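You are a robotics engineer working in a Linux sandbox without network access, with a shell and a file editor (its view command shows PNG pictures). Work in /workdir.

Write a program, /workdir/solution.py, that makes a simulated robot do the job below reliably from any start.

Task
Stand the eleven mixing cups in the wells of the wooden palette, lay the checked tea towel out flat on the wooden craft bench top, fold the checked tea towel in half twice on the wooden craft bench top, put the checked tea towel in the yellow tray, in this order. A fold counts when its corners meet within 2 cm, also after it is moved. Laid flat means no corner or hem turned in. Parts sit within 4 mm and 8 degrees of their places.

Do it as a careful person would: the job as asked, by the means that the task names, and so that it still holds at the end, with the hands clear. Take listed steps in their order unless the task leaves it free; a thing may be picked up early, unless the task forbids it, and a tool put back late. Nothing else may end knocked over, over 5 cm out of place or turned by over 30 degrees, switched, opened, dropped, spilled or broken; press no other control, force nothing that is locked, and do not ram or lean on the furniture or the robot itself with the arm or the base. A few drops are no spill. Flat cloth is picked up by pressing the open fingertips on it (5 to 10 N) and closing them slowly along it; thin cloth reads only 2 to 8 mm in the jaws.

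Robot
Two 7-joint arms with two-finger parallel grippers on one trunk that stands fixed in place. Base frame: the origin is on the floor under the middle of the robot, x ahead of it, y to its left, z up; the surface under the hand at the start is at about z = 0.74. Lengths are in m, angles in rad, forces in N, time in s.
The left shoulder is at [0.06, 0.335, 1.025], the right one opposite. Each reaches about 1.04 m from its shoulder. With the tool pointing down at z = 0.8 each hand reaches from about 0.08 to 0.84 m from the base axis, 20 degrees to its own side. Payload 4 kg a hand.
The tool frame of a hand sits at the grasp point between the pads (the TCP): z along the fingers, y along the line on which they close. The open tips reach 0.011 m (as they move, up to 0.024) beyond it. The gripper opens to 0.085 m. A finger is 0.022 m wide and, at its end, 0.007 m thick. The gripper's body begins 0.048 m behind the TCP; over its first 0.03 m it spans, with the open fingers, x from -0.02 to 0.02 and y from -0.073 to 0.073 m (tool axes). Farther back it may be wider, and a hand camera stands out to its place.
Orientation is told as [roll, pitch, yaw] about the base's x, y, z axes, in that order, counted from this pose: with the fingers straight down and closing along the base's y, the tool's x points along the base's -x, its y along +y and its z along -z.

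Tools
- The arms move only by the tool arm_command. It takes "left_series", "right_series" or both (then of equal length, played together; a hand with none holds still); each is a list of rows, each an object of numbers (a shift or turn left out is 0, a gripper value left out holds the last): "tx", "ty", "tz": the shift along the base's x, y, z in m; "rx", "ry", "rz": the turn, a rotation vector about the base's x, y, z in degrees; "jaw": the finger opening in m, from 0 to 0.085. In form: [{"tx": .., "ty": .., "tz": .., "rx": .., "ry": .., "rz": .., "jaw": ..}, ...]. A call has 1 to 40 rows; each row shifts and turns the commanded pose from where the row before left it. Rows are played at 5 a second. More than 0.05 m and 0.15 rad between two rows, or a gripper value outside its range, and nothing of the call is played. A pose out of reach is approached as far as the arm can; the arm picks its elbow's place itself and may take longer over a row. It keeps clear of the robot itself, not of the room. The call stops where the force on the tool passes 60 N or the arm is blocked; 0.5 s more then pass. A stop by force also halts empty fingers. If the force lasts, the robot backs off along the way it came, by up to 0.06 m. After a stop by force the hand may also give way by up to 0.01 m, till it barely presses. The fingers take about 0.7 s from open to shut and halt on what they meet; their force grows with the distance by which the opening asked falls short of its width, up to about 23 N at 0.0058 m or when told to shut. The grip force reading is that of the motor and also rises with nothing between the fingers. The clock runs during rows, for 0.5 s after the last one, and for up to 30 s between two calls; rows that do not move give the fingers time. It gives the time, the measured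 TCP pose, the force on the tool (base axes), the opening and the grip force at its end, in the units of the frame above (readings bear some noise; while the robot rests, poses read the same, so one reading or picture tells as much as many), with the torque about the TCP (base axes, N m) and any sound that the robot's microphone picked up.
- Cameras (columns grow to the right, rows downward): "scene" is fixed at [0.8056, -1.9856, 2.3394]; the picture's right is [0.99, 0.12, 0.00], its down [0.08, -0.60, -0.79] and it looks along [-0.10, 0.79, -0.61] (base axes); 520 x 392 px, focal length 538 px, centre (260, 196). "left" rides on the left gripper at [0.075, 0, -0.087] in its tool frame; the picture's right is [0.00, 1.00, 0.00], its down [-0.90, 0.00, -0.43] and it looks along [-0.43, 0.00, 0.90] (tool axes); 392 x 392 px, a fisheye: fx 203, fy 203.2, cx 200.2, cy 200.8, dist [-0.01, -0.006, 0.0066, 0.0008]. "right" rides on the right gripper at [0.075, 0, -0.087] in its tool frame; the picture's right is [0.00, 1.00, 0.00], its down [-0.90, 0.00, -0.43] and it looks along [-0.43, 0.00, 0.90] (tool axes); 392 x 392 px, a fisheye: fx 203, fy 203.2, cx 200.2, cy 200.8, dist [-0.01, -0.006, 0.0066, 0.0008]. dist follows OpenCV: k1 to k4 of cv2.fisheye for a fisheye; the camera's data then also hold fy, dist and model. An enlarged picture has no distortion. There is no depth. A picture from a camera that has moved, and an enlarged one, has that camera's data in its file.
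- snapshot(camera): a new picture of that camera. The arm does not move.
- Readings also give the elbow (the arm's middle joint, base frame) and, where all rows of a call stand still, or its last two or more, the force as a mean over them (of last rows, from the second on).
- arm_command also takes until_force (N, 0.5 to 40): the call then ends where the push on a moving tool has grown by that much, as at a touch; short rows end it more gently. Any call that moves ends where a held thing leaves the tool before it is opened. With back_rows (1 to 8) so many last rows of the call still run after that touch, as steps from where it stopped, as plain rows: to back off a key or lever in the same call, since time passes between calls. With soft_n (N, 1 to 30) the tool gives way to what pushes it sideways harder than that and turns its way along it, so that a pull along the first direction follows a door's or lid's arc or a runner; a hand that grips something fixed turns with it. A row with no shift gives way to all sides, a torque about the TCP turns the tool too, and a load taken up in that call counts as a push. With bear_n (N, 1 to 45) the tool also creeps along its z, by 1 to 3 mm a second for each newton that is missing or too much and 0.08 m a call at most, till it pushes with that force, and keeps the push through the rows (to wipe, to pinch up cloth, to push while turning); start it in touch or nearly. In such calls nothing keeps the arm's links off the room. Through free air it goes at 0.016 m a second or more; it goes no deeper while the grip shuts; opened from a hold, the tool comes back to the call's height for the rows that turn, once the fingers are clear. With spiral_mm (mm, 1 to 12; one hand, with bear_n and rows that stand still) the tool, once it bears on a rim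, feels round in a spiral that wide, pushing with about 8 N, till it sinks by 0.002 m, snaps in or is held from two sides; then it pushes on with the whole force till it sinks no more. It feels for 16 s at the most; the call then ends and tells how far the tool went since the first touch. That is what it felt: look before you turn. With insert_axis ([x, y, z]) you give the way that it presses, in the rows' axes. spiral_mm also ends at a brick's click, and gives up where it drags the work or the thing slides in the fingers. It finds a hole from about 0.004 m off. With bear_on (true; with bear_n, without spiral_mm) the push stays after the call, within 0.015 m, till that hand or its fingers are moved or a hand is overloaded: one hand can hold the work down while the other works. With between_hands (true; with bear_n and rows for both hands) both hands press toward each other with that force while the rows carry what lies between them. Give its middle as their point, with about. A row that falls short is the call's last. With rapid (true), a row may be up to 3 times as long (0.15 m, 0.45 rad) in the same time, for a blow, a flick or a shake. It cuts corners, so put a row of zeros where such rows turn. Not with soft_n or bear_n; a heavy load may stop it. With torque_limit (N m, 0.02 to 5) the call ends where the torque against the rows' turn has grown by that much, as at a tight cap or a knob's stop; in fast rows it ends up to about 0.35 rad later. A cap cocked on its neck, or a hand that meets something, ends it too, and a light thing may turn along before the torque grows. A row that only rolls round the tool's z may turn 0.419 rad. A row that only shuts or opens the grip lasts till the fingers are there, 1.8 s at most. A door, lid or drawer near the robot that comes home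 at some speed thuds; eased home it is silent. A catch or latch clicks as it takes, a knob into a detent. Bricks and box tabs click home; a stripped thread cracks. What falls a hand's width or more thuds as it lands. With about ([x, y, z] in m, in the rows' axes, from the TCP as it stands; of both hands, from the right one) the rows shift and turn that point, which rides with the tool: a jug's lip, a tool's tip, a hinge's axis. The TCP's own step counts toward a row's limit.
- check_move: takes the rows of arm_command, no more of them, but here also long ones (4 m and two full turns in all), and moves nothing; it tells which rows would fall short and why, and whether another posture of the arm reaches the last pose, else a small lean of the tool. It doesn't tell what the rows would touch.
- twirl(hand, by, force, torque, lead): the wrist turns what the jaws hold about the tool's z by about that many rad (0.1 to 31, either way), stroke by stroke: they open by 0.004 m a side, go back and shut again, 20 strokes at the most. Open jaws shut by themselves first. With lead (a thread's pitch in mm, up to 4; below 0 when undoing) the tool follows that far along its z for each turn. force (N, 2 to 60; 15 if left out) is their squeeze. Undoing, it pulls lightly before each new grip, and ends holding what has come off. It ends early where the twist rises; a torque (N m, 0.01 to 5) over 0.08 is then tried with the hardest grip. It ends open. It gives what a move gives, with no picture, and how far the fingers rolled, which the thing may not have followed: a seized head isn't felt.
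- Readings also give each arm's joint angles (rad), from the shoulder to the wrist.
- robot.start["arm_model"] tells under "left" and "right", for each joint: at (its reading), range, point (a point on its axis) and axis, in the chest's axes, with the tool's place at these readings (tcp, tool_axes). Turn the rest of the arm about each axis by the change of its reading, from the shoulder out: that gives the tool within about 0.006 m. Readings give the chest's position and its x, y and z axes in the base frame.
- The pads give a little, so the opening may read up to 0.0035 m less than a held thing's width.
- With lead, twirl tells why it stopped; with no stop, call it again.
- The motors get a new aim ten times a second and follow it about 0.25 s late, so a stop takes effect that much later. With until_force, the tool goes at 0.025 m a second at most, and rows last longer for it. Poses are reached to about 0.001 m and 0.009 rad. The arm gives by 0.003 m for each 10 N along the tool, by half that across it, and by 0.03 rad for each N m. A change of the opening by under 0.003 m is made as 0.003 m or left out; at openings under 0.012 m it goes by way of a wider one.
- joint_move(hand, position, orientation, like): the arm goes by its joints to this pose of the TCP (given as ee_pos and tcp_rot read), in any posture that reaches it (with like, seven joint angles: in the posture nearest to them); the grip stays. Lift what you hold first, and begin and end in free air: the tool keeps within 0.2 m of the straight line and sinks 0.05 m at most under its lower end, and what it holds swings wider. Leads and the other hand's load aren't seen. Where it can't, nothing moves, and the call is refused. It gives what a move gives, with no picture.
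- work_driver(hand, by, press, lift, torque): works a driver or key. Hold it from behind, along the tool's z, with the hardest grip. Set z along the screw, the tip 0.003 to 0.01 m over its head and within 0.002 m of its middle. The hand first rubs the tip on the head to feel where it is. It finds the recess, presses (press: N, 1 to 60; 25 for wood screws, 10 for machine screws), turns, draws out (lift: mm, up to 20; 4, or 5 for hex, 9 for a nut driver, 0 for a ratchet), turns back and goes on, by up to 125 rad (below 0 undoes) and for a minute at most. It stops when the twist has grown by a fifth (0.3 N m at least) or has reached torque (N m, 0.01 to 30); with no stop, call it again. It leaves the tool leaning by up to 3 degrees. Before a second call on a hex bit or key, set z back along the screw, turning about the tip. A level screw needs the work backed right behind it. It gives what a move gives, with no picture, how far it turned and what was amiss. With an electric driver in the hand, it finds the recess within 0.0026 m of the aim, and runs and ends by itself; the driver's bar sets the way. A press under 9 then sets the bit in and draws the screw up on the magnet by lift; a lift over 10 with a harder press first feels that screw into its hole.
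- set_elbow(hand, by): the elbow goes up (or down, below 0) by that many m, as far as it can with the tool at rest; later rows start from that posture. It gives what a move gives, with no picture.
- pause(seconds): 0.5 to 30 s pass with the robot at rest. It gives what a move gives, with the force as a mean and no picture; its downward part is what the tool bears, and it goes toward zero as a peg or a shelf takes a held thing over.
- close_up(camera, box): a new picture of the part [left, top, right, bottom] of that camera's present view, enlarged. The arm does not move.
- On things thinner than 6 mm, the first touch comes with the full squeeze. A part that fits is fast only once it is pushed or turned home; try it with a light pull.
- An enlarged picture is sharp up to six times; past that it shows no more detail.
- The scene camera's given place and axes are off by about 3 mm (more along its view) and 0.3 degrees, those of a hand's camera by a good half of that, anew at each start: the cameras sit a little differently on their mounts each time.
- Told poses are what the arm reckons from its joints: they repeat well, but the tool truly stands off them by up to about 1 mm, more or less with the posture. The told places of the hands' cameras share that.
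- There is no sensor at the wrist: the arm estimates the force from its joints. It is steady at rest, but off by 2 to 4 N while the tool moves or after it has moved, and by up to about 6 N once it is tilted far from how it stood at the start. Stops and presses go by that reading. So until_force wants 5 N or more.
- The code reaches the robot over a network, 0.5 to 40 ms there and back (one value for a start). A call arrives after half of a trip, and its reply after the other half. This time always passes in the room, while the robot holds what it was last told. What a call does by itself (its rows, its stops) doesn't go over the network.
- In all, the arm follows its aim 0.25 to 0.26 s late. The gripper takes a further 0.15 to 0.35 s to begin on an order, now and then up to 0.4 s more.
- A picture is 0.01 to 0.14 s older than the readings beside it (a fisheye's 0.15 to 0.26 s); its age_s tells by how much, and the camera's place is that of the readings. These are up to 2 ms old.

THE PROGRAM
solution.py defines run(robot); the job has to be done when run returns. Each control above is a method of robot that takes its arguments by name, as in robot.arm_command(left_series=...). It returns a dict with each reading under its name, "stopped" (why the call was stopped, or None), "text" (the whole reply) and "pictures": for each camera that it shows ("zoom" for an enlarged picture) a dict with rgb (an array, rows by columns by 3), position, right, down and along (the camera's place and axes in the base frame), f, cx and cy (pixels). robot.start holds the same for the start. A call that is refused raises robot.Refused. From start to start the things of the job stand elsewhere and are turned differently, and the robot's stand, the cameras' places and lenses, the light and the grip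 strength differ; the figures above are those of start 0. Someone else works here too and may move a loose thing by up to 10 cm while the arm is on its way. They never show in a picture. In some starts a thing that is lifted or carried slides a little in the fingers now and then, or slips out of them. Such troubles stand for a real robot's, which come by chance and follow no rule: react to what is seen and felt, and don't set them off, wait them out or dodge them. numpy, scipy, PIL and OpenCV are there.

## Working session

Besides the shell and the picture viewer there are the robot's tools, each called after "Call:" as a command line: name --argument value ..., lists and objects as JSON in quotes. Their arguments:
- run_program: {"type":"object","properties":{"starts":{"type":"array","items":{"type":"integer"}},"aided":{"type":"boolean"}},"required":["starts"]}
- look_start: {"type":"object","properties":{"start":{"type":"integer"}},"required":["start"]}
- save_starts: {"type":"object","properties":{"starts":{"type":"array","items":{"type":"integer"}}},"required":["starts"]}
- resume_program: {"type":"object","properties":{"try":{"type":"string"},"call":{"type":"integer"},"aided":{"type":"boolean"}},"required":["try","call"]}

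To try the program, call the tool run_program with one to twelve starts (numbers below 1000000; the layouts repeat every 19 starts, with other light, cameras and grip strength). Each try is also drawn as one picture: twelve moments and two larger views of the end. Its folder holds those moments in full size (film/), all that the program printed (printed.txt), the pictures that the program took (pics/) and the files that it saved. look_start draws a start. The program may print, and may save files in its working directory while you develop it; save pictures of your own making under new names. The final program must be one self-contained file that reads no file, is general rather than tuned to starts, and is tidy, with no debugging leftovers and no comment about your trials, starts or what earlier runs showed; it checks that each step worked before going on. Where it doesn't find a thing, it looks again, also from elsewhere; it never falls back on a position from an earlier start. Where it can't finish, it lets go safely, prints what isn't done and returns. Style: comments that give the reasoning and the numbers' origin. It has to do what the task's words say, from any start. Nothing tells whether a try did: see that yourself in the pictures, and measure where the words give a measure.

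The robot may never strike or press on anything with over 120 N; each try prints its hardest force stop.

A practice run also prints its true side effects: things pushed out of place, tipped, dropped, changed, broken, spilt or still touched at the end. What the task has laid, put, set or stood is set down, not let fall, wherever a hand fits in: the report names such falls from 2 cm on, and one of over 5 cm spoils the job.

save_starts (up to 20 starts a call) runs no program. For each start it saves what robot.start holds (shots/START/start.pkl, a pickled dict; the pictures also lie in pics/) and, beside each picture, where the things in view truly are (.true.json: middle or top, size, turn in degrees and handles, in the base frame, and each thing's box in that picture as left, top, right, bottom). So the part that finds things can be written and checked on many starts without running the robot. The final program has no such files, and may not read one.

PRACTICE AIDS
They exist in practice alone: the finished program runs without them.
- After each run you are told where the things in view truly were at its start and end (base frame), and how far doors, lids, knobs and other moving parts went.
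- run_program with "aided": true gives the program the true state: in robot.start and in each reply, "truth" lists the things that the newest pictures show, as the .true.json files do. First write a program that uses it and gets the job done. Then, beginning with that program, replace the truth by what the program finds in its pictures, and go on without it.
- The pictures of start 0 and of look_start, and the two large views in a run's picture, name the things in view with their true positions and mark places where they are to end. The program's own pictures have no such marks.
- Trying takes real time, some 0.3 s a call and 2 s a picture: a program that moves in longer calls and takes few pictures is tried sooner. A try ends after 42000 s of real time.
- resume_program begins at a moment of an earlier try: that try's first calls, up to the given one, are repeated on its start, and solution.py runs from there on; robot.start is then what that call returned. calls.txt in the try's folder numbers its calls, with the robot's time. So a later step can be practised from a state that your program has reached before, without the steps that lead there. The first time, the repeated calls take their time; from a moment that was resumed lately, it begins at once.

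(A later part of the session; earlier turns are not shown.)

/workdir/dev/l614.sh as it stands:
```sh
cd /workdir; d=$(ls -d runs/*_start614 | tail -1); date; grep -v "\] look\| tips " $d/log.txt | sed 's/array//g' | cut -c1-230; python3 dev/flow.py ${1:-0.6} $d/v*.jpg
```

```bash
cd /workdir && sh dev/l614.sh 0.8
```

```text
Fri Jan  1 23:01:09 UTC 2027
[9 150s 6r]   TRUE  [[0.689, 0.232, 0.741], [0.691, -0.159, 0.741], [0.406, -0.172, 0.741], [0.395, 0.218, 0.741]] 0.98 0.75
[9 150s 6r] == fold 1 -90 [ 4. -3.]
[10 150s 7r]   ridge [('left', ([0.6513, 0.035 ]), -178, 0), ('right', ([0.44  , 0.0271]), 2, 0)]
[13 167s 53r] pinched [('left', ([0.6513, 0.035 ]), 0.002, ([ 1.7, -0.5,  7.9]), 0.765), ('right', ([0.44  , 0.0271]), 0.002, ([-1.5, -0.1,  8.9]), 0.7649)]
[14 168s 58r]   lifted [0.002, 0.002]
[15 174s 89r]   TRUE carried [[0.695, 0.13, 0.773], [0.706, 0.122, 0.775], [0.692, -0.164, 0.775], [0.692, -0.156, 0.776]] 0.1 0.97
[16 179s 113r]   TRUE carried [[0.572, 0.133, 0.741], [0.582, 0.124, 0.741], [0.58, -0.168, 0.747], [0.571, -0.162, 0.743]] 0.48 0.775
[25 186s 127r]   TRUE  [[0.572, 0.133, 0.741], [0.582, 0.124, 0.741], [0.58, -0.168, 0.747], [0.572, -0.162, 0.743]] 0.5 0.757
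[25 186s 127r] RESULT [11. 13.] share 0.518 body [4. 5.] box [ 6. 10.]
[25 186s 127r]   strip longer 0.4 leftward -10.3
[25 186s 127r] == fold 2 [0.388  0.1279] [0.586  0.1299] [ 0.384  -0.1681] [ 0.583  -0.1686]
[26 191s 131r]   ELBOW y 0.4028
[31 199s 156r]   loop 0.002
[35 202s 173r]   in [0.9 0.7 1. ] [ 0.3 -2.7  2.3]
[36 204s 180r]   ELBOW y 0.446
[41 209s 206r]   corners [0.0024, 0.002]
[41 209s 206r]   TRUE  [[0.577, 0.12, 0.768], [0.582, 0.117, 0.767], [0.579, -0.167, 0.747], [0.571, -0.16, 0.743]] 0.49 0.778
[43 216s 250r]   over [0.0024, 0.002] [([ 0. , -1.3,  5.5]), ([0.2, 1.2, 1.7])]
[43 216s 250r]   TRUE  [[0.569, -0.133, 0.786], [0.574, -0.133, 0.781], [0.578, -0.162, 0.747], [0.57, -0.157, 0.744]] 0.25 0.786
[54 233s 274r]   TRUE  [[0.573, -0.163, 0.746], [0.575, -0.165, 0.744], [0.58, -0.162, 0.743], [0.571, -0.156, 0.741]] 0.26 0.76
[54 233s 274r]   layers [[2.0, 2.0], [-3.0, -2.0], [2.0, 12.0]]
[54 233s 274r] RESULT est 14.5
[54 233s 274r] RESULT [ 3.  8. 11.] share 0.257 body [3. 2.] box [5. 5.]
[54 233s 274r]   layers [[2.0, 2.0], [-3.0, -2.0], [2.0, 12.0]]
[58 239s 280r] yellow tray Rectangle(centre=([0.5503, 0.4246]), angle=0.0, size=(0.2625, 0.21299996948242186))
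[61 242s 283r] follow tray [-0.0024 -0.0039 -0.0898]
[70 254s 298r] yellow tray Rectangle(centre=([0.4744, 0.186 ]), angle=0.0, size=(0.2655, 0.2115))
[77 259s 305r]   TRUE  [[0.573, -0.163, 0.746], [0.575, -0.165, 0.744], [0.58, -0.162, 0.743], [0.571, -0.156, 0.741]] 0.26 0.76
[77 259s 305r]   layers [[2.0, 2.0], [-3.0, -2.0], [1.0, 12.0]]
[77 259s 305r] RESULT est 14.2
[77 259s 305r] RESULT [ 3.  8. 11.] share 0.257 body [3. 2.] box [5. 6.]
[77 259s 305r]   layers [[2.0, 2.0], [-3.0, -2.0], [1.0, 12.0]]
[77 259s 305r] == carry
[77 259s 305r]   VARIANT depth3 0.04
[78 259s 305r]   ridge [('left', ([ 0.5376, -0.0156]), 3, 0), ('right', ([ 0.4086, -0.0217]), 183, -10)]
[81 267s 319r]   TRUE in [[0.575, -0.167, 0.746], [0.577, -0.169, 0.744], [0.581, -0.165, 0.743], [0.572, -0.16, 0.741]] 0.25 0.763
[85 275s 374r] clamped [(0.0044, ([-1. , -1.1,  5.9])), (0.0044, ([1.5, 1.9, 2.2]))]
[85 275s 374r]   TRUE shut [[0.581, -0.164, 0.747], [0.581, -0.168, 0.745], [0.585, -0.176, 0.744], [0.576, -0.171, 0.742]] 0.25 0.763
[86 280s 416r]   TRUE carried [[0.584, 0.083, 0.766], [0.585, 0.082, 0.764], [0.592, 0.079, 0.765], [0.583, 0.081, 0.761]] 0.19 0.805
[88 282s 430r]   TRUE carried [[0.579, 0.136, 0.75], [0.58, 0.137, 0.749], [0.588, 0.132, 0.747], [0.579, 0.135, 0.745]] 0.23 0.777
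[90 286s 449r]   elbow left [-0.0179 -0.1049 -0.0207]
[91 288s 450r]   elbow right [ 0.0781 -0.0353 -0.0172]
[99 294s 458r]   TRUE  [[0.58, 0.137, 0.751], [0.581, 0.137, 0.749], [0.589, 0.133, 0.748], [0.579, 0.136, 0.746]] 0.26 0.762
[99 294s 458r] in tray by -0.021
[99 294s 458r]   layers [[2.0, 2.0], [-6.0, -6.0], [-1.0, 2.0]]
[99 294s 458r] RESULT est 10.5
[99 294s 458r] RESULT [ 2.  5. 11.] share 0.242 body [-2. -4.] box [ 0. -1.]
[99 294s 458r]   layers [[2.0, 2.0], [-6.0, -6.0], [-1.0, 2.0]]
[103 301s 462r] yellow tray Rectangle(centre=([0.4737, 0.1859]), angle=0.0, size=(0.26549993896484375, 0.21299996948242186))
[106 304s 465r] follow tray [-0.0012 -0.0033  0.0245]
[115 317s 487r] yellow tray Rectangle(centre=([0.5548, 0.2806]), angle=4.11818790435791, size=(0.2631029968261719, 0.2128450164794922))
[122 321s 492r]   TRUE  [[0.661, 0.239, 0.751], [0.662, 0.239, 0.749], [0.67, 0.235, 0.748], [0.661, 0.237, 0.746]] 0.27 0.761
[122 321s 492r] in tray by -0.0213
[122 321s 492r]   layers [[2.0, 2.0], [-6.0, -7.0], [-0.0, 1.0]]
[122 321s 492r] RESULT est 11.0
[122 321s 492r] RESULT [ 2.  5. 10.] share 0.242 body [-2. -4.] box [ 0. -0.]
[122 321s 492r]   layers [[2.0, 2.0], [-6.0, -7.0], [-0.0, 1.0]]
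[122 321s 492r] END {'fold the towel twice', 'put the towel in the tray'}
(948, 1609, 3)
```

View /workdir/view/m.jpg

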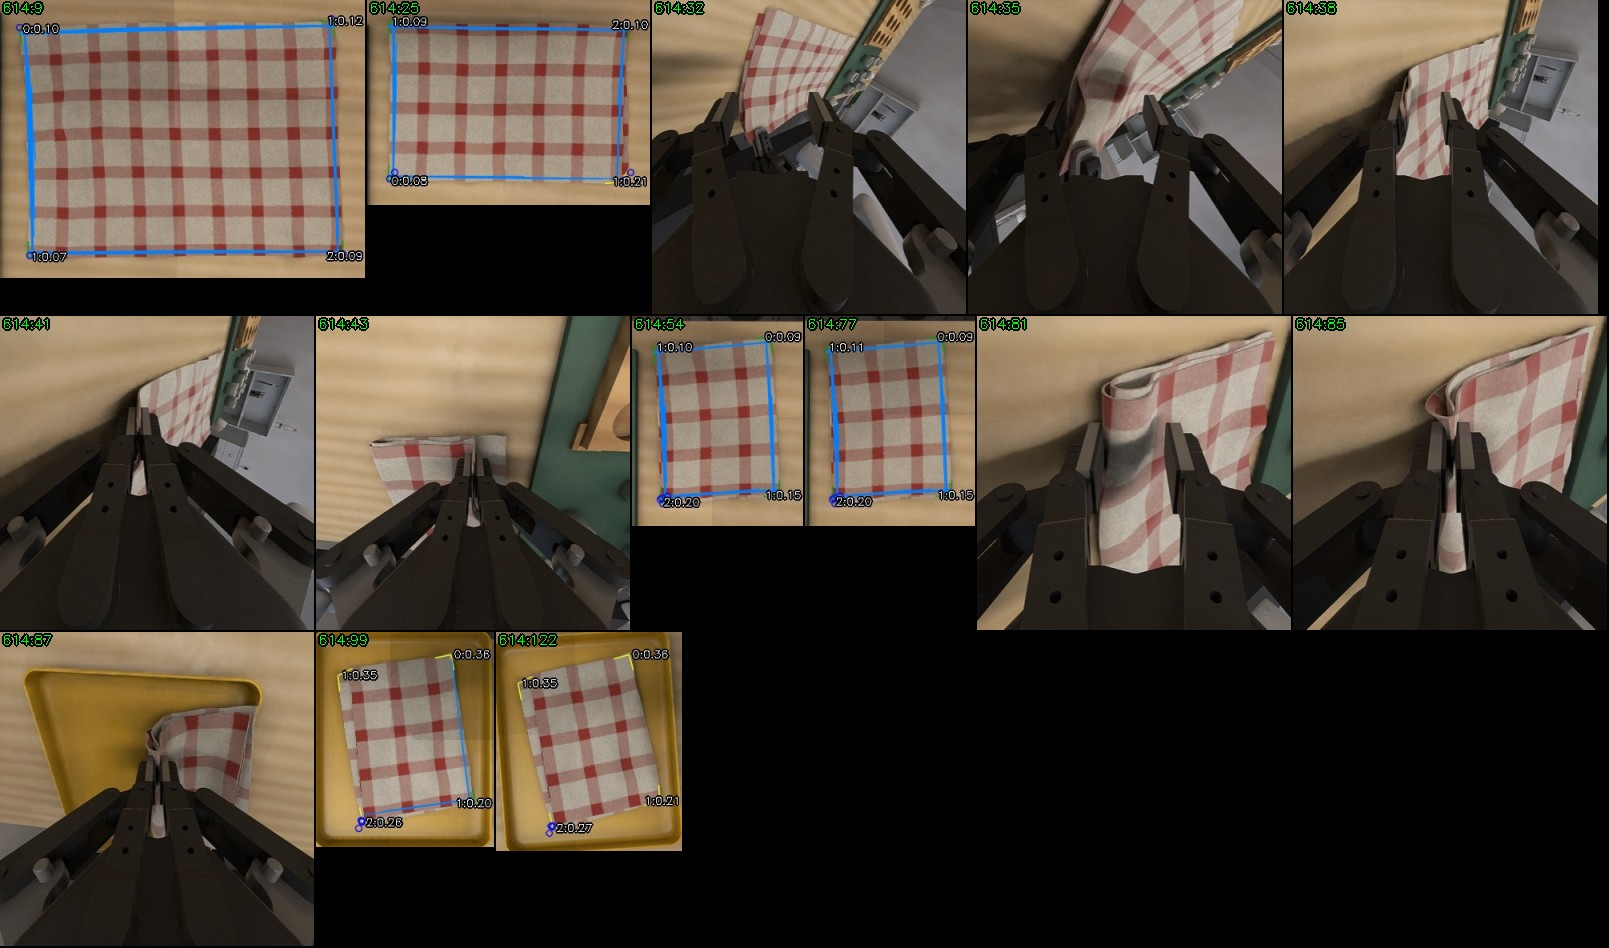

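```bash
cd /workdir && cat src/p4*.py src/p5*.py
```

```text
# ----------------------------------------------------------------------------------------
# Seeing the palette and the cups. All sizes were measured in top views.
# ----------------------------------------------------------------------------------------

PALETTE_SIZE, PALETTE_Z = (0.21, 0.148), BOARD_Z + 0.014
WELL_RADIUS, WELL_FLOOR_Z = 0.017, PALETTE_Z - 0.009
# Three staggered rows, along the palette's long and short side.
WELLS = np.array([(0.052 * (i - (count - 1) / 2), 0.048 * row)
                  for row, count in ((-1, 4), (0, 3), (1, 4)) for i in range(count)])
CUP_HEIGHT, RIM_RADIUS, MOUTH_RADIUS, BASE_RADIUS, CHAMFER = 0.026, 0.017, 0.01475, 0.0155, 0.002
CIRCLE = direction(np.arange(0, 360, 7.5)).T
GREY = 0.1  # a cup's colour lies within 0.04 of grey, the wood's and the board's 0.2 from it


@dataclass
class Cup:
    centre: np.ndarray
    tilt: float = 0.0     # 0 standing, 90 lying, 180 upside down
    towards: float = 0.0  # the bearing of its mouth

    @classmethod
    def resting(cls, xy, support_z, tilt=0.0, towards=0.0):
        cup = cls(at_height(xy, support_z), tilt, towards)
        cup.centre[2] += cup.height_above_support
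        return cup

    @property
    def axis(self):
        up, level = direction(self.tilt)
        return at_height(level * direction(self.towards), up)

    @property
    def height_above_support(self):
        """Of its centre."""
        up, level = np.abs(direction(self.tilt))
        return CUP_HEIGHT / 2 * up + BASE_RADIUS * level

    def ring(self, radius, height):
        """A circle round its axis, at this height above its base."""
        level = at_height(direction(self.towards + 90), 0.0)
        return (self.centre + (height - CUP_HEIGHT / 2) * self.axis
                + radius * CIRCLE @ [np.cross(level, self.axis), level])


class CupPicture:
    """A close-up in which a cup is known by its edges. Its colours tell little: it is glossy,
    and mirrors the board or the wood."""

    def __init__(self, picture, near):
        self.picture = picture
        self.scale = picture["f"] / camera_coordinates(picture, near)[2]  # pixels a metre
        redness, yellowness, brightness = colours(picture["rgb"], picture["cast"], self.scale / 4000)
        self.layers = np.dstack([2 * redness, 2 * yellowness, brightness])

    def steps_across(self, points, gap, shifts):
        """The change of colour from inside to outside, all round the outline of these points."""
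        hull = cv2.convexHull(np.float32(project(self.picture, points)))[:, 0]
        hull = np.vstack([hull, hull[:1]])
        passed = np.cumsum([0, *np.linalg.norm(np.diff(hull, axis=0), axis=1)])
        marks = np.linspace(0, passed[-1], 81)
        marks = np.transpose([np.interp(marks, passed, coordinate) for coordinate in hull.T])
        outward = np.diff(marks, axis=0)[:, ::-1] * [1, -1] * (gap * self.scale * 80 / passed[-1])
        middles = (marks[1:] + marks[:-1]) / 2 + shifts[:, None]
        inner, outer = (cv2.remap(self.layers, np.float32(middles + step), None, cv2.INTER_LINEAR,
                                  borderMode=cv2.BORDER_REPLICATE) for step in (-outward, outward))
        return outer - inner

    def likeness(self, cup, gap, shifts=((0.0, 0.0, 0.0),)):
        """For each shift of the cup, the part of its outline that shows. If its mouth faces the
        camera, a bright rim adds to that, and the lack of one counts against it."""
        shifts = project(self.picture, cup.centre + shifts) - project(self.picture, cup.centre)
        body = np.vstack([cup.ring(RIM_RADIUS, CUP_HEIGHT), cup.ring(BASE_RADIUS, CHAMFER),
                          cup.ring(BASE_RADIUS - CHAMFER, 0.0)])
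        outline = np.tanh(np.linalg.norm(self.steps_across(body, gap, shifts), axis=-1) / 0.35)
        mouth = cup.ring(MOUTH_RADIUS, CUP_HEIGHT)
        facing = unit(self.picture["position"] - mouth.mean(axis=0)) @ cup.axis
        rim = np.tanh(self.steps_across(mouth, gap, shifts)[..., 2] / 0.25) - 0.25
        return outline.mean(axis=1) + np.clip(3 * facing, 0, 1) * rim.mean(axis=1)

    def is_grey(self, cup):
        pixels = np.float32([project(self.picture, cup.ring(0.006, CUP_HEIGHT - 0.006))])
        colour = np.median(cv2.remap(self.layers, pixels, None, cv2.INTER_LINEAR)[0], axis=0)
        return np.linalg.norm(colour[:2] / 2) < GREY

    def best_match(self, guesses):
        """The cup that best fits the picture within 18 mm of one of these, and its likeness."""
        def posed(fit):
            return Cup(fit[:3], min(np.linalg.norm(fit[3:]), 180), bearing(fit[3:]))

        steps = np.arange(-0.018, 0.019, 0.0015)
        shifts = at_height(list(itertools.product(steps, steps)), 0.0)
        rough = []
        for cup in guesses:
            scores = self.likeness(cup, 0.0012, shifts)
            rough.append((scores.max(), *cup.centre + shifts[scores.argmax()],
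                          *cup.tilt * direction(cup.towards)))
        matches = []
        for fit in np.array(sorted(rough)[-5:])[:, 1:]:
            for gap in (0.001, 0.0004):
                fit = climb(lambda fit, gap=gap: self.likeness(posed(fit), gap)[0], fit,
                            gap * np.array([1, 1, 3, 6000, 6000]))
            cup = posed(fit)
            matches.append((cup, self.likeness(cup, 0.0006)[0] * self.is_grey(cup)))
        return max(matches, key=lambda match: match[1])

    def cup_near(self, xy, support_z):
        """The cup near a point, however it stands or lies; None if there is none. A real one has
        a likeness of 1.1 or more if its mouth shows, and else of 0.8, or 0.65 from afar."""
        guesses = [Cup.resting(xy, support_z, tilt, towards)
                   for tilt, step in ((0, 360), (30, 30), (88, 15), (180, 360))
                   for towards in range(0, 360, step)]
        cup, likeness = self.best_match(guesses[:1])
        if likeness < 1.2 or cup.tilt > 10:
            cup, likeness = self.best_match(guesses)
        log('    fit', np.round(xy, 3), cup, round(likeness, 2))  # DEV
        return cup if likeness > (0.6 if self.picture["position"][2] > support_z + 0.25 else 0.7) else None


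def well_centres(palette):
    return palette.centre + WELLS @ palette.axes


def fit_wells(eyes, guess, heading):
    """The palette's pose from the shaded edges of its empty wells, and by how much the camera
    is lower than told, which makes them look too large."""
    eyes.arms.move({"right": viewing_pose("right", guess.centre, 0.22, heading)}, rapid=True)
    low, high = guess.centre - 0.11, guess.centre + 0.11
    pictures = [eyes.snapshot("right"), *eyes.tiles("right", low, high, PALETTE_Z)]
    view = TopView(pictures, low, high, PALETTE_Z, 0.0005)
    shade = cv2.GaussianBlur(view.brightness, (0, 0), 0.0006 / view.cell)
    empty = WELLS[view.sample(view.yellowness, well_centres(guess)) > GREY]
    if not empty.size:
        return guess, 0.0

    def contrast(fit, gap):
        centres = fit[:2] + fit[3] * empty @ Rectangle(fit[:2], fit[2], PALETTE_SIZE).axes
        inner, outer = (view.sample(shade, centres[:, None] + (fit[3] * WELL_RADIUS + d) * CIRCLE)
                        for d in (-gap, gap))
        return np.tanh((outer - inner) / 0.15).mean()

    fit = np.array([*guess.centre, guess.angle, 1.0])
    for gap in (0.005, 0.001):
        fit = climb(lambda fit, gap=gap: contrast(fit, gap), fit, [gap, gap, 400 * gap, 5 * gap])
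    log('wells', len(empty), fit, contrast(fit, 0.001))  # DEV
    if contrast(fit, 0.001) < 0.4:
        raise Trouble("the palette's wells were not found")
    return Rectangle(fit[:2], fit[2], PALETTE_SIZE), (view.eye[2] - PALETTE_Z) * (1 - 1 / fit[3])


def palette_on(board, view):
    """Roughly: the largest patch of wood on the green board."""
    wood = (board.outside(view.xy) < -0.006) & (view.redness > 0.09) & (view.yellowness > 0.12)
    patch = largest_part(closed(opened(wood, 0.003 / view.cell), 0.02 / view.cell))
    if view.area(patch) < 0.5 * np.prod(PALETTE_SIZE):
        raise Trouble("the palette was not found")
    return Rectangle.around(view.at_level(view.outline(patch), PALETTE_Z))


def calibrate(eyes, guess):
    """Find how the right camera sits on its mount, which may be off by more than a cup's
    1.5 mm of play in its well, and return the palette's pose. Seen from opposite headings, the
    palette is displaced by that error in opposite ways."""
    (first, second), lower = zip(*(fit_wells(eyes, guess, heading) for heading in (90, -90)))
    error = at_height((second.centre - first.centre) / 2, np.mean(lower))
    eyes.mount_error["right"] += error @ tool_axes(eyes.arms.pose("right"))
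    log('mount error', eyes.mount_error["right"])  # DEV
    return Rectangle((first.centre + second.centre) / 2, (first.angle + second.angle) / 2,
                     PALETTE_SIZE)


def grey_spots(view, edge_x):
    """Where there may be cups: the middles of small pale patches that show whole. Patches with
    red in them belong to the towel. Beyond the bench's edge, only what outshines the floor counts."""
    inside = view.xy[..., 0] - edge_x
    beyond = view.seen & (inside > -0.025) & (inside < 0.003)
    if beyond.any():
        beyond &= view.brightness > np.median(view.brightness[beyond]) + 0.3
    pale = view.seen & (view.yellowness < GREY) & (view.redness > -GREY) & ((inside >= 0.003) | beyond)
    labels, count = ndimage.label(opened(pale, 0.0045 / view.cell))
    cut_off = set(labels[ndimage.binary_dilation(~view.seen, iterations=2)])
    spots = []
    for patch in (labels == label for label in range(1, count + 1) if label not in cut_off):
        if view.area(patch) < 0.006 and view.redness[patch].max() < 0.3:
            depth = ndimage.distance_transform_edt(patch) * view.cell
            while depth.max() > 0.0055:
                spots.append(view.xy.reshape(-1, 2)[depth.argmax()])
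                depth[np.linalg.norm(view.xy - spots[-1], axis=-1) < 0.028] = 0
    return [view.at_level(spot, BOARD_Z + CUP_HEIGHT / 2) for spot in spots]
# ----------------------------------------------------------------------------------------
# Standing the cups in the wells, with the right hand
# ----------------------------------------------------------------------------------------

CUP_OPENING = 0.048    # 7 mm to spare on either side of the rim
CUP_SQUEEZE = 0.02     # well under the cup's width, so that empty jaws read differently
CUP_RELEASE = 0.041    # no wider, for the neighbouring rims are only 18 mm away
# The pads close about a point 5 mm from the cup's centre towards its mouth, and the tips
# reach 7 mm past it. That keeps them 3 mm or more off the palette and the board.
GRIP_ON_AXIS = 0.005
GRIP_IN_TOOL = (0.0, 0.0, tip_length(2 * RIM_RADIUS) - 0.007)
LEAN_RANGE = -30, 60   # beyond these the camera or the gripper's body would touch the board


@dataclass
class CupGrip:
    cup: Cup
    heading: float
    lean: float
    righted: float = 0.0  # by how much its tilt is to be lessened

    @property
    def pose(self):
        return tool_pose(self.cup.centre + GRIP_ON_AXIS * self.cup.axis, self.heading, self.lean,
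                         offset=GRIP_IN_TOOL)

    @property
    def mouth_sign(self):
        """1 if the mouth points to the camera's side of the hand, else -1."""
        return 1 if abs(wrap(self.cup.towards - self.heading)) < 90 else -1

    def moved(self, xy, support_z, heading):
        """The same hold with the cup righted and resting somewhere else."""
        cup = Cup.resting(xy, support_z, self.cup.tilt - self.righted,
                          self.cup.towards + heading - self.heading)
        return CupGrip(cup, heading, self.lean + self.mouth_sign * self.righted)


def plan_grip(cup, others, palette):
    """The best way to take a cup. One that does not stand is taken across its axis, so that
    leaning the hand rights it; the last 25 degrees it tips upright by itself."""
    standing = cup.tilt == 0
    middle = azimuth("right", cup.centre)
    headings = range(-90, 91, 15) if standing else wrap(cup.towards + np.array([0, 180]), middle)
    options = []
    for heading, lean in itertools.product(headings, range(LEAN_RANGE[0], 35, 5)):
        grip = CupGrip(cup, heading, lean)
        if abs(heading - middle) > 160 or not in_reach("right", grip.pose):
            continue
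        swing = LEAN_RANGE[1] - lean if grip.mouth_sign > 0 else lean - LEAN_RANGE[0]
        # If it cannot be righted in one go, it is laid on its side on the board.
        grip.righted = min(swing, cup.tilt if cup.tilt - swing < 25 else max(cup.tilt - 90, 0))
        # The backs of the open fingers, which are up to 11 mm thick at the height of a rim.
        backs = np.array([(x, y) for x in (-0.011, 0, 0.011) for y in (-0.035, 0.035)])
        backs = cup.centre[:2] + backs @ [direction(heading), direction(heading + 90)]
        gaps = [np.linalg.norm(backs - other.centre[:2], axis=1).min() - RIM_RADIUS
                for other in others]
        if palette.outside(cup.centre) > 0:
            gaps.append(palette.outside(backs).min())
        crowding = max(0.0, 0.006 - min(gaps, default=1.0))
        cost = (cup.tilt - grip.righted + lean ** 2 / 40 + 0.02 * abs(heading) + 4000 * crowding)
        options.append((cost, grip))
    if not options:
        raise Trouble("a cup is out of reach")
    return min(options, key=lambda option: option[0])[1]


def distance_to_way(points, start, end):
    along = unit(end - start)
    offsets = np.reshape(points, (-1, 2)) - start
    passed = np.clip(offsets @ along, 0, np.linalg.norm(end - start))
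    return np.linalg.norm(offsets - np.outer(passed, along), axis=1)


class CupJob:
    def __init__(self, eyes):
        self.eyes, self.arms = eyes, eyes.arms
        self.board, view = find_board(eyes)
        self.edge_x = near_edge(view)
        self.palette = calibrate(eyes, palette_on(self.board, view))
        self.cups = []  # all that are known and not in the hand
        self.mistaken = 0  # how many proved not to be there, on a close look

    def from_well(self, xy):
        return np.linalg.norm(well_centres(self.palette) - xy[:2], axis=1).min()

    def support_z(self, xy):
        if self.palette.outside(xy) < 0:
            return WELL_FLOOR_Z if self.from_well(xy) < WELL_RADIUS else PALETTE_Z
        return BOARD_Z if self.board.outside(xy) < 0 else BENCH_Z

    def is_seated(self, cup):
        """A cup that has entered its well cannot jam; one that has not leans on the edge."""
        return (cup.tilt == 0 and self.from_well(cup.centre) < 0.0035
                and abs(cup.centre[2] - CUP_HEIGHT / 2 - WELL_FLOOR_Z) < 0.003)

    @property
    def seated(self):
        return sum(map(self.is_seated, self.cups))

    def look_at(self, xy):
        """The cup at a point, or None. Its apparent size tells its distance only within 3 %, so
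        an upright one is put on its support, along the line of sight to its rim."""
        near = at_height(xy, self.support_z(xy) + CUP_HEIGHT / 2)
        picture = self.eyes.close_up("right", xy - 0.04, xy + 0.04, near[2])
        dump('cup', pictures=[picture], guess=near)  # DEV
        cup = CupPicture(picture, near).cup_near(xy, self.support_z(xy))
        if cup is None or cup.centre[0] < self.edge_x - 0.003:
            return None
        eye, rim = picture["position"], cup.centre + CUP_HEIGHT / 2 * cup.axis
        support_z = self.support_z(cup.centre)
        # Seen from right above, the wall is hidden, and the tilt is known only within 12 degrees.
        upright = cup.tilt < (7 if unit(eye - rim)[2] < 0.95 else 15)
        if upright and rim[2] - CUP_HEIGHT - support_z < 0.03 * (eye[2] - rim[2]):
            return Cup.resting(along_ray(eye, rim, support_z + CUP_HEIGHT), support_z)
        return Cup(cup.centre) if upright else cup

    def survey(self):
        """Find all the cups, if need be from several places round the board."""
        board, view = find_board(self.eyes, self.board.centre)
        if np.abs(board.corners - self.board.corners).max() > 0.008:  # somebody has moved it
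            self.board = board
            self.palette, _ = fit_wells(self.eyes, palette_on(board, view), 0)
        self.cups = []
        for offset in ((-0.05, 0), (0, 0.18), (-0.18, 0.1), (-0.1, -0.18), (0.15, -0.1), (0.1, 0.35)):
            spot = board.centre + offset
            self.arms.move({"right": viewing_pose("right", spot, 0.38, -90)}, rapid=True)
            view = TopView([self.eyes.snapshot("right")], spot - 0.35, spot + 0.35, BENCH_Z, 0.0015)
            dump('survey', pictures=[self.eyes.last['right'][0]], edge_x=self.edge_x)  # DEV
            for xy in grey_spots(view, self.edge_x):
                if board.outside(xy) < 0.08 + np.linalg.norm(offset) and self.room_at(xy) > 0.02:
                    cup = self.look_at(xy)
                    if cup and self.room_at(cup.centre) > 0.02:
                        self.cups.append(cup)
            if len(self.cups) >= len(WELLS) + self.mistaken or self.seated == len(WELLS):
                break
        log('survey', len(self.cups), self.seated)  # DEV

    def room_at(self, xy):
        """The distance to the nearest cup's centre."""
        return min((np.linalg.norm(cup.centre[:2] - xy[:2]) for cup in self.cups), default=1.0)

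    def holds_cup(self):
        return 0.024 < self.arms.opening("right") < 0.039

    def check_hold(self):
        if not self.holds_cup():
            raise Slipped("the hand holds no cup")

    def aim_at(self, cup):
        """Look from just above the grip until the cup is seen where the hand aims. Returns the
        grip, or None if no cup is there."""
        self.cups = [other for other in self.cups if other is not cup]
        grip = plan_grip(cup, self.cups, self.palette)
        for _ in range(4):
            aimed = grip.pose
            self.arms.move({"right": shifted(aimed, z=0.055)}, jaw=0.06, rapid=True)
            cup = self.look_at(cup.centre[:2])
            if cup is None:
                return None
            grip = plan_grip(cup, self.cups, self.palette)
            if np.all(np.abs(grip.pose - aimed) < [0.006, 0.006, 0.006, 16, 6, 6]):
                break
        return grip

    def take(self, grip):
        log('take', grip); dev_true_cup(grip.cup)  # DEV
        self.arms.move({"right": shifted(grip.pose, z=0.035)}, jaw=CUP_OPENING)
        if not self.arms.move({"right": grip.pose}, until_force=10):
            raise Trouble("a finger met something on its way down to a cup")
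        self.arms.set_jaws(["right"], 0.036, CUP_SQUEEZE)
        log('  holds', self.arms.opening('right'))  # DEV
        self.check_hold()

    def carry(self, grip, goal):
        """Bring the held cup to just above its goal, as low as the things on the way allow, so
        that it has not far to fall if it slips."""
        near = distance_to_way([cup.centre[:2] for cup in self.cups],
                               grip.cup.centre[:2], goal.cup.centre[:2]) < 0.048
        tops = [cup.centre[2] + cup.height_above_support
                for cup in itertools.compress(self.cups, near)]
        height = max([PALETTE_Z, *tops]) + CUP_HEIGHT / 2 + (0.016 if grip.cup.tilt else 0.008)
        height = max(height, grip.cup.centre[2] + 0.014)
        up, over = (shifted(hold.pose, z=height - hold.cup.centre[2]) for hold in (grip, goal))
        self.arms.move({"right": up}, step=0.02)
        self.arms.move({"right": over}, step=0.03)
        self.check_hold()

    def let_go(self):
        self.arms.set_jaws(["right"], CUP_RELEASE)
        self.arms.shift(["right"], z=0.05, step=0.02)

    def stand_in_well(self, grip, well):
        goal = grip.moved(well, WELL_FLOOR_Z, 0.0)
        self.carry(grip, goal)
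        self.arms.move({"right": goal.pose}, step=0.004, until_force=6)
        log('  inserted', self.arms.pose('right') - goal.pose, self.arms.force('right'))  # DEV
        if self.arms.pose("right")[2] > goal.pose[2] + 0.003:  # it bears on the well's edge
            self.arms.set_jaws(["right"], CUP_SQUEEZE, CUP_SQUEEZE, bear_n=6, spiral_mm=5)
            log('  spiral', self.arms.readings['text'][-300:], self.arms.pose('right') - goal.pose)  # DEV
        self.let_go()
        cup = self.look_at(well)
        if not (cup and self.is_seated(cup)):
            raise Trouble("a cup did not go into its well")
        log('  seated', cup.centre[:2] - well); dev_true_cup(cup)  # DEV
        self.cups.append(cup)

    def set_on_board(self, grip):
        """At the spot with the most room around it."""
        steps = np.linspace(-0.5, 0.5, 25)
        spots = np.array(list(itertools.product(steps, steps))) * BOARD_SIZE
        spots = self.board.centre + spots @ self.board.axes
        room = [-self.board.outside(spots), self.palette.outside(spots),
                [self.room_at(spot) - RIM_RADIUS for spot in spots]]
        goal = grip.moved(spots[np.argmax(np.min(room, axis=0))], BOARD_Z, -90.0)
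        self.carry(grip, goal)
        self.arms.move({"right": goal.pose}, step=0.004, until_force=6)
        log('  set down', goal, self.arms.pose('right') - goal.pose, self.arms.force('right'))  # DEV
        self.let_go()
        self.cups.append(goal.cup if goal.cup.tilt > 45 else Cup(goal.cup.centre))

    def free_hand(self):
        """After a failed step: a cup that is still held is set down where it is."""
        if self.holds_cup():
            depth = self.arms.pose("right")[2] - BENCH_Z - CUP_HEIGHT
            self.arms.shift(["right"], z=-depth, step=0.005, until_force=8)
            self.arms.set_jaws(["right"], CUP_RELEASE)
        if self.arms.pose("right")[2] < BENCH_Z + 0.12:
            self.arms.shift(["right"], z=0.06, step=0.02)

    def fill_wells(self):
        """The far wells first and the nearest cups first, so that the way stays clear. Cups that
        have fallen over come last, when there is room to right them on the board."""
        for _ in range(3 * len(WELLS)):
            loose = [cup for cup in self.cups if not self.is_seated(cup)]
            if not loose or self.seated == len(WELLS):
                return
            grip = self.aim_at(min(loose, key=lambda cup: self.palette.outside(cup.centre)
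                                   + (self.board.outside(cup.centre) > 0)))
            if grip is None:
                log('MISTAKEN')  # DEV
                self.mistaken += 1
                continue
            self.take(grip)
            free = [well for well in well_centres(self.palette) if self.room_at(well) > 0.045]
            if grip.cup.tilt == 0 and free:
                self.stand_in_well(grip, max(free, key=lambda well: well[0] - 0.1 * well[1]))
            else:
                self.set_on_board(grip)

    def do(self):
        for _ in range(15):
            try:
                self.free_hand()
                self.survey()
                if self.seated == len(WELLS):
                    return
                self.fill_wells()
            except Trouble as trouble:
                report(trouble)
        self.free_hand()
        raise Trouble(f"only {self.seated} cups are seen in their wells")
```

```bash
cd /workdir && sed 's/array//g' runs/036_start648/log.txt | cut -c1-200 | awk '/yellow tray/{exit} {print}' | head -120; grep -n "CUPS" runs/036_start6*/log.txt | cut -c1-150
```

```text
[3 10s 28r] cast right [0.0142 0.0467]
[6 19s 52r] cast left [0.049  0.0806]
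[10 22s 61r] green board Rectangle(centre=([ 0.51  , -0.4777]), angle=0.0, size=(0.33899993896484376, 0.26249993896484375))
[13 25s 73r] green board Rectangle(centre=([ 0.5092, -0.4792]), angle=0.0, size=(0.34049993896484376, 0.2609999694824219))
[20 29s 94r] wells 11 [  0.5991  -0.4813 -89.8222   0.9958] 0.9733
[27 36s 116r] wells 11 [  0.6012  -0.4799 -89.8415   0.9965] 0.9796
[27 36s 116r] mount error [-0.0007 -0.001   0.0008]
[27 36s 116r]   elbow right [ 0.0181  0.0921 -0.0178]
[31 42s 132r] green board Rectangle(centre=([ 0.51  , -0.4807]), angle=0.0, size=(0.3405, 0.261))
[35 46s 146r]     fit [ 0.333 -0.525] Cup(centre=([ 0.3266, -0.5259,  0.7538]), tilt=26.67102335265536, towards=19.556767514802) 1.18
[36 46s 150r]     fit [ 0.365 -0.584] Cup(centre=([ 0.3679, -0.5796,  0.7636]), tilt=0.789542799180453, towards=-117.71972051472137) 1.32
[37 46s 152r]     fit [ 0.365 -0.448] Cup(centre=([ 0.3671, -0.4474,  0.7615]), tilt=0.7469722130758867, towards=159.5327985827241) 1.35
[38 46s 154r]     fit [ 0.365 -0.379] Cup(centre=([ 0.3664, -0.3805,  0.7598]), tilt=1.2061329517366743, towards=123.72227044991514) 1.41
[39 46s 158r]     fit [ 0.424 -0.55 ] Cup(centre=([ 0.4208, -0.5485,  0.7583]), tilt=12.82080901600309, towards=16.886469206872118) 1.28
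[40 46s 164r]     fit [ 0.424 -0.481] Cup(centre=([ 0.424 , -0.4804,  0.7626]), tilt=2.4722048631471094, towards=-169.92561107424723) 1.18
[41 46s 170r]     fit [ 0.424 -0.414] Cup(centre=([ 0.42  , -0.4113,  0.7568]), tilt=16.455396830491125, towards=-27.333436386198752) 1.38
[42 46s 175r]     fit [ 0.426 -0.346] Cup(centre=([ 0.426 , -0.3481,  0.7599]), tilt=1.301574417175909, towards=85.88944491276979) 1.27
[43 46s 177r]     fit [ 0.475 -0.602] Cup(centre=([ 0.4739, -0.5962,  0.7642]), tilt=0.9915783478841782, towards=-45.50343277108255) 1.21
[44 46s 180r]     fit [ 0.481 -0.515] Cup(centre=([ 0.4793, -0.5138,  0.7614]), tilt=3.625457234912192, towards=5.93373182426515) 1.2
[45 46s 185r]     fit [ 0.482 -0.448] Cup(centre=([ 0.4789, -0.4454,  0.7607]), tilt=9.388704900029603, towards=-57.23066968233762) 1.22
[45 46s 185r] survey 11 0
[48 59s 200r]     fit [ 0.48  -0.448] Cup(centre=([ 0.4797, -0.4478,  0.763 ]), tilt=1.0132717942524383, towards=162.0812437159253) 1.34
[48 59s 200r] take CupGrip(cup=Cup(centre=([ 0.4799, -0.4477,  0.764 ]), tilt=0.0, towards=0.0), heading=0, lean=0, righted=0.0)
[48 59s 200r]   ERR [-0.1 -0.7  0. ] 0 0
[51 65s 215r]   holds 0.0335
[54 69s 233r]   inserted [-0.0002 -0.0002  0.0005 -0.0233 -0.0572  0.1146] [ 0.2 -0.5  1.4]
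[58 73s 246r]     fit [ 0.648 -0.558] Cup(centre=([ 0.6497, -0.5597,  0.7689]), tilt=1.61941415830803, towards=-154.87320222720442) 1.33
[58 73s 246r]   seated [ 0.0011 -0.0014]
[58 73s 246r]   ERR [ 0.5 -0.9  0. ] 0 0
[61 77s 256r]     fit [ 0.48  -0.513] Cup(centre=([ 0.4798, -0.5138,  0.7625]), tilt=1.0393422479385455, towards=166.41413319456692) 1.44
[61 77s 256r] take CupGrip(cup=Cup(centre=([ 0.4803, -0.5138,  0.764 ]), tilt=0.0, towards=0.0), heading=0, lean=0, righted=0.0)
[61 77s 256r]   ERR [ 0.3 -0.8  0. ] 0 0
[64 82s 272r]   holds 0.0335
[67 86s 288r]   inserted [-0.0001 -0.0004  0.0004 -0.0233 -0.0001 -0.2292] [ 0.6 -1.   3.2]
[71 90s 300r]     fit [ 0.648 -0.506] Cup(centre=([ 0.648 , -0.5075,  0.7682]), tilt=1.4926141245070272, towards=-142.392478432071) 1.39
[71 90s 300r]   seated [-0.0001 -0.0013]
[71 90s 300r]   ERR [ 0.2 -0.7  0. ] 0 0
[74 93s 310r]     fit [ 0.474 -0.596] Cup(centre=([ 0.4735, -0.5968,  0.7622]), tilt=0.9520508869029531, towards=170.3052060272341) 1.45
[74 93s 310r] take CupGrip(cup=Cup(centre=([ 0.4742, -0.5967,  0.764 ]), tilt=0.0, towards=0.0), heading=0, lean=0, righted=0.0)
[74 93s 310r]   ERR [ 0.2 -0.7  0. ] 0 0
[77 99s 325r]   holds 0.0324
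[80 104s 348r]   inserted [-0.0001 -0.     -0.0001  0.034   0.0001 -0.1146] [ 0.9 -0.1  2.5]
[84 108s 359r]     fit [ 0.648 -0.454] Cup(centre=([ 0.6475, -0.4555,  0.7683]), tilt=0.3999612839696198, towards=-3.69541942121481) 1.42
[84 108s 359r]   seated [-0.0001 -0.001 ]
[84 108s 359r]   ERR [-0.  -0.5  0. ] 0 0
[87 112s 370r]     fit [ 0.426 -0.349] Cup(centre=([ 0.4268, -0.3497,  0.7626]), tilt=1.0740260601945102, towards=166.85744226665312) 1.32
[87 112s 370r] take CupGrip(cup=Cup(centre=([ 0.4273, -0.3497,  0.764 ]), tilt=0.0, towards=0.0), heading=0, lean=0, righted=0.0)
[87 112s 370r]   ERR [ 0.3 -0.7  0. ] 0 0
[90 117s 386r]   holds 0.0335
[93 122s 407r]   inserted [ 0.0008 -0.0002  0.0002  0.0913  0.0001 -0.0573] [-0.4 -1.9  2.9]
[97 125s 419r]     fit [ 0.648 -0.402] Cup(centre=([ 0.6477, -0.4034,  0.7687]), tilt=1.6110423849282318, towards=-131.2013085696475) 1.4
[97 125s 419r]   seated [-0.0003 -0.0012]
[97 125s 419r]   ERR [ 0.7 -0.7  0. ] 0 0
[100 128s 426r]     fit [ 0.424 -0.547] Cup(centre=([ 0.4237, -0.547 ,  0.7622]), tilt=1.0981886445646887, towards=178.24757227566275) 1.38
[100 128s 426r] take CupGrip(cup=Cup(centre=([ 0.4243, -0.5469,  0.764 ]), tilt=0.0, towards=0.0), heading=0, lean=0, righted=0.0)
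[100 128s 426r]   ERR [ 0.3 -0.9  0. ] 0 0
[103 133s 441r]   holds 0.0335
[106 137s 459r]   inserted [ 0.0001 -0.0001  0.      0.0236 -0.1147  0.2864] [ 0.1 -1.4  3. ]
[110 141s 469r]     fit [ 0.6   -0.533] Cup(centre=([ 0.599 , -0.5333,  0.7672]), tilt=0.22158178422830116, towards=-107.4112375472216) 1.44
[110 141s 469r]   seated [-0.0004 -0.0008]
[110 141s 469r]   ERR [-0.1 -0.4  0. ] 0 0
[113 144s 477r]     fit [ 0.424 -0.481] Cup(centre=([ 0.4238, -0.4808,  0.7629]), tilt=1.0651794798985066, towards=179.48857685993215) 1.35
[113 144s 477r] take CupGrip(cup=Cup(centre=([ 0.4241, -0.4808,  0.764 ]), tilt=0.0, towards=0.0), heading=0, lean=0, righted=0.0)
[113 144s 477r]   ERR [ 0.1 -0.8  0. ] 0 0
[116 148s 491r]   holds 0.0335
[119 153s 508r]   inserted [-0.0002 -0.0002  0.0001  0.0236  0.1147 -0.2291] [1.3 0.1 2.4]
[123 156s 520r]     fit [ 0.6   -0.481] Cup(centre=([ 0.6002, -0.4817,  0.7688]), tilt=0.8698679047188435, towards=-119.22942786662524) 1.38
[123 156s 520r]   seated [-0.     -0.0013]
[123 156s 520r]   ERR [ 0.2 -0.9  0. ] 0 0
[126 159s 529r]     fit [ 0.42  -0.411] Cup(centre=([ 0.4239, -0.4147,  0.7632]), tilt=0.9357062257103972, towards=142.88678299827905) 1.32
[129 162s 537r]     fit [ 0.424 -0.415] Cup(centre=([ 0.4239, -0.4149,  0.7628]), tilt=0.8575260286355038, towards=157.6095755378624) 1.34
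[129 162s 537r] take CupGrip(cup=Cup(centre=([ 0.4243, -0.4148,  0.764 ]), tilt=0.0, towards=0.0), heading=0, lean=0, righted=0.0)
[129 162s 537r]   ERR [ 0.3 -0.8  0. ] 0 0
[132 167s 550r]   holds 0.0335
[135 171s 566r]   inserted [ 0.0001 -0.0002 -0.0006 -0.0338  0.1145 -0.1147] [ 0.9 -1.   3. ]
[139 175s 577r]     fit [ 0.6   -0.429] Cup(centre=([ 0.5998, -0.4295,  0.7682]), tilt=0.3297359904605855, towards=-118.339479736271) 1.41
[139 175s 577r]   seated [ 0.0001 -0.001 ]
[139 175s 577r]   ERR [ 0.2 -0.6  0. ] 0 0
[142 178s 585r]     fit [ 0.367 -0.382] Cup(centre=([ 0.3681, -0.3816,  0.7634]), tilt=0.7225833524052562, towards=176.60153458384463) 1.37
[142 178s 585r] take CupGrip(cup=Cup(centre=([ 0.3682, -0.3816,  0.764 ]), tilt=0.0, towards=0.0), heading=0, lean=0, righted=0.0)
[142 178s 585r]   ERR [ 0.2 -0.6  0. ] 0 0
[145 183s 598r]   holds 0.0335
[148 188s 614r]   inserted [ 0.001  -0.0003 -0.0002  0.0232 -0.1145 -0.1146] [ 0.8 -1.   2.5]
[152 192s 624r]     fit [ 0.552 -0.559] Cup(centre=([ 0.553 , -0.5598,  0.7683]), tilt=0.90274463903675, towards=-158.82003455726831) 1.33
[152 192s 624r]   seated [ 0.0007 -0.0012]
[152 192s 624r]   ERR [ 0.1 -0.9  0. ] 0 0
[155 194s 633r]     fit [ 0.368 -0.448] Cup(centre=([ 0.3677, -0.4479,  0.7628]), tilt=0.9029768263855028, towards=163.7538575585151) 1.35
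[155 194s 633r] take CupGrip(cup=Cup(centre=([ 0.3681, -0.4478,  0.764 ]), tilt=0.0, towards=0.0), heading=0, lean=0, righted=0.0)
[155 194s 633r]   ERR [ 0.1 -0.8  0. ] 0 0
[158 200s 647r]   holds 0.0335
[161 204s 663r]   inserted [ 0.0005 -0.0004  0.     -0.0913  0.0003  0.1719] [ 0.8 -1.   2. ]
[165 208s 674r]     fit [ 0.552 -0.507] Cup(centre=([ 0.5522, -0.5079,  0.7677]), tilt=0.39662296461151986, towards=-116.1124753862018) 1.37
[165 208s 674r]   seated [ 0.0006 -0.0012]
[165 208s 674r]   ERR [ 0.9 -1.   0. ] 0 0
[168 210s 681r]     fit [ 0.368 -0.58 ] Cup(centre=([ 0.3678, -0.5796,  0.7631]), tilt=1.0357243762102326, towards=173.99943036241655) 1.4
[168 210s 681r] take CupGrip(cup=Cup(centre=([ 0.368 , -0.5796,  0.764 ]), tilt=0.0, towards=0.0), heading=0, lean=0, righted=0.0)
[168 210s 681r]   ERR [ 0.  -0.6  0. ] 0 0
[171 215s 695r]   holds 0.0335
[174 221s 716r]   inserted [ 0.0003  0.0004 -0.0004  0.0235  0.1146 -0.1145] [ 0.8 -0.9  1.5]
[178 225s 727r]     fit [ 0.552 -0.455] Cup(centre=([ 0.5518, -0.456 ,  0.7684]), tilt=0.5671791793699319, towards=-124.18334414105999) 1.36
[178 225s 727r]   seated [-0.     -0.0014]
[178 225s 727r]   ERR [ 0.1 -1.1  0. ] 0 0
[181 228s 736r]     fit [ 0.327 -0.526] Cup(centre=([ 0.333 , -0.5239,  0.7593]), tilt=5.342440792321339, towards=21.621808567325456) 1.13
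[184 231s 746r]     fit [ 0.333 -0.524] Cup(centre=([ 0.3311, -0.5226,  0.7571]), tilt=6.579299503993954, towards=11.830673187686576) 1.13
[187 234s 756r]     fit [ 0.331 -0.522] Cup(centre=([ 0.3325, -0.5225,  0.7593]), tilt=5.560049225155634, towards=-2.084829673016592) 1.14
[190 237s 766r]     fit [ 0.332 -0.523] Cup(centre=([ 0.3325, -0.5227,  0.7591]), tilt=5.448722560066645, towards=-4.938367095077112) 1.16
[190 237s 766r] take CupGrip(cup=Cup(centre=([ 0.3325, -0.5227,  0.7591]), tilt=0.0, towards=0.0), heading=0, lean=0, righted=0.0)
[190 237s 766r]   ERR [-3.5 -0.7 -4.9] 0 0
[193 244s 782r]   holds 0.0332
[196 250s 802r]   !! arm_command stopped in row 9 (right hand): the force on the tool changed by as much as was asked; the commanded pose now l
[196 250s 802r]   inserted [ 0.     -0.0004  0.0037 -0.0232  0.1145 -0.1146] [-1.1 -0.5  2.5]
[197 266s 894r]   spiral .731, 0.033]
right_elbow: [0.3391, -0.4, 1.332]
right joints allow a turn about the tool's z of: [4.014, -3.84]
the right tool went since the first touch: [-0.0027, 0.0034, -0.004]
chest position: [-0.0002, 0.0001, 1.0248]
chest axes: [[1.0, 0.0, 0.0002], [0.0, 1.0, -0.0001], [-0.0002, 0.0001, 1.0]] [-0.0025  0.0032 -0.0006  0.4923 -0.0573 -0.0005]
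[201 271s 910r]     fit [ 0.552 -0.403] Cup(centre=([ 0.5563, -0.401 ,  0.7727]), tilt=24.097386135053327, towards=179.85678866032478) 1.45
[201 271s 910r] TROUBLE a cup did not go into its well
[205 276s 924r] green board Rectangle(centre=([ 0.51, -0.48]), angle=0.0, size=(0.34049993896484376, 0.26249993896484375))
runs/036_start646/log.txt:166:[268 351s 1209r] CUPS 11 True 0.002 [0.769] 0
runs/036_start648/log.txt:155:[254 314s 1084r] CUPS 11 True 0.0045 [0.769, 0.773] 24
runs/036_start649/log.txt:128:[220 269s 901r] CUPS 11 True 0.0022 [0.769] 0
runs/036_start653/log.txt:161:[283 389s 1263r] CUPS 11 True 0.0022 [0.769] 0
runs/036_start654/log.txt:122:[206 241s 793r] CUPS 11 True 0.0014 [0.769] 0
runs/036_start656/log.txt:129:[218 268s 874r] CUPS 11 True 0.0014 [0.769] 0
runs/036_start657/log.txt:135:[231 285s 936r] CUPS 11 True 0.001 [0.769] 0
runs/036_start657/log.txt:246:[449 587s 3486r] CUPS 11 True 0.001 [0.769] 0
runs/036_start658/log.txt:153:[262 315s 1030r] CUPS 11 False 0.0019 [0.769] 0
runs/036_start659/log.txt:137:[221 285s 965r] CUPS 11 True 0.0014 [0.769] 0
runs/036_start661/log.txt:197:[327 369s 1212r] CUPS 11 True 0.0014 [0.769] 0
runs/036_start662/log.txt:134:[230 286s 960r] CUPS 11 False 0.0014 [0.769] 0
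runs/036_start663/log.txt:128:[216 264s 876r] CUPS 11 False 0.0013 [0.769] 0
runs/036_start663/log.txt:285:[554 719s 4528r] CUPS 11 False 0.0013 [0.769] 0
```

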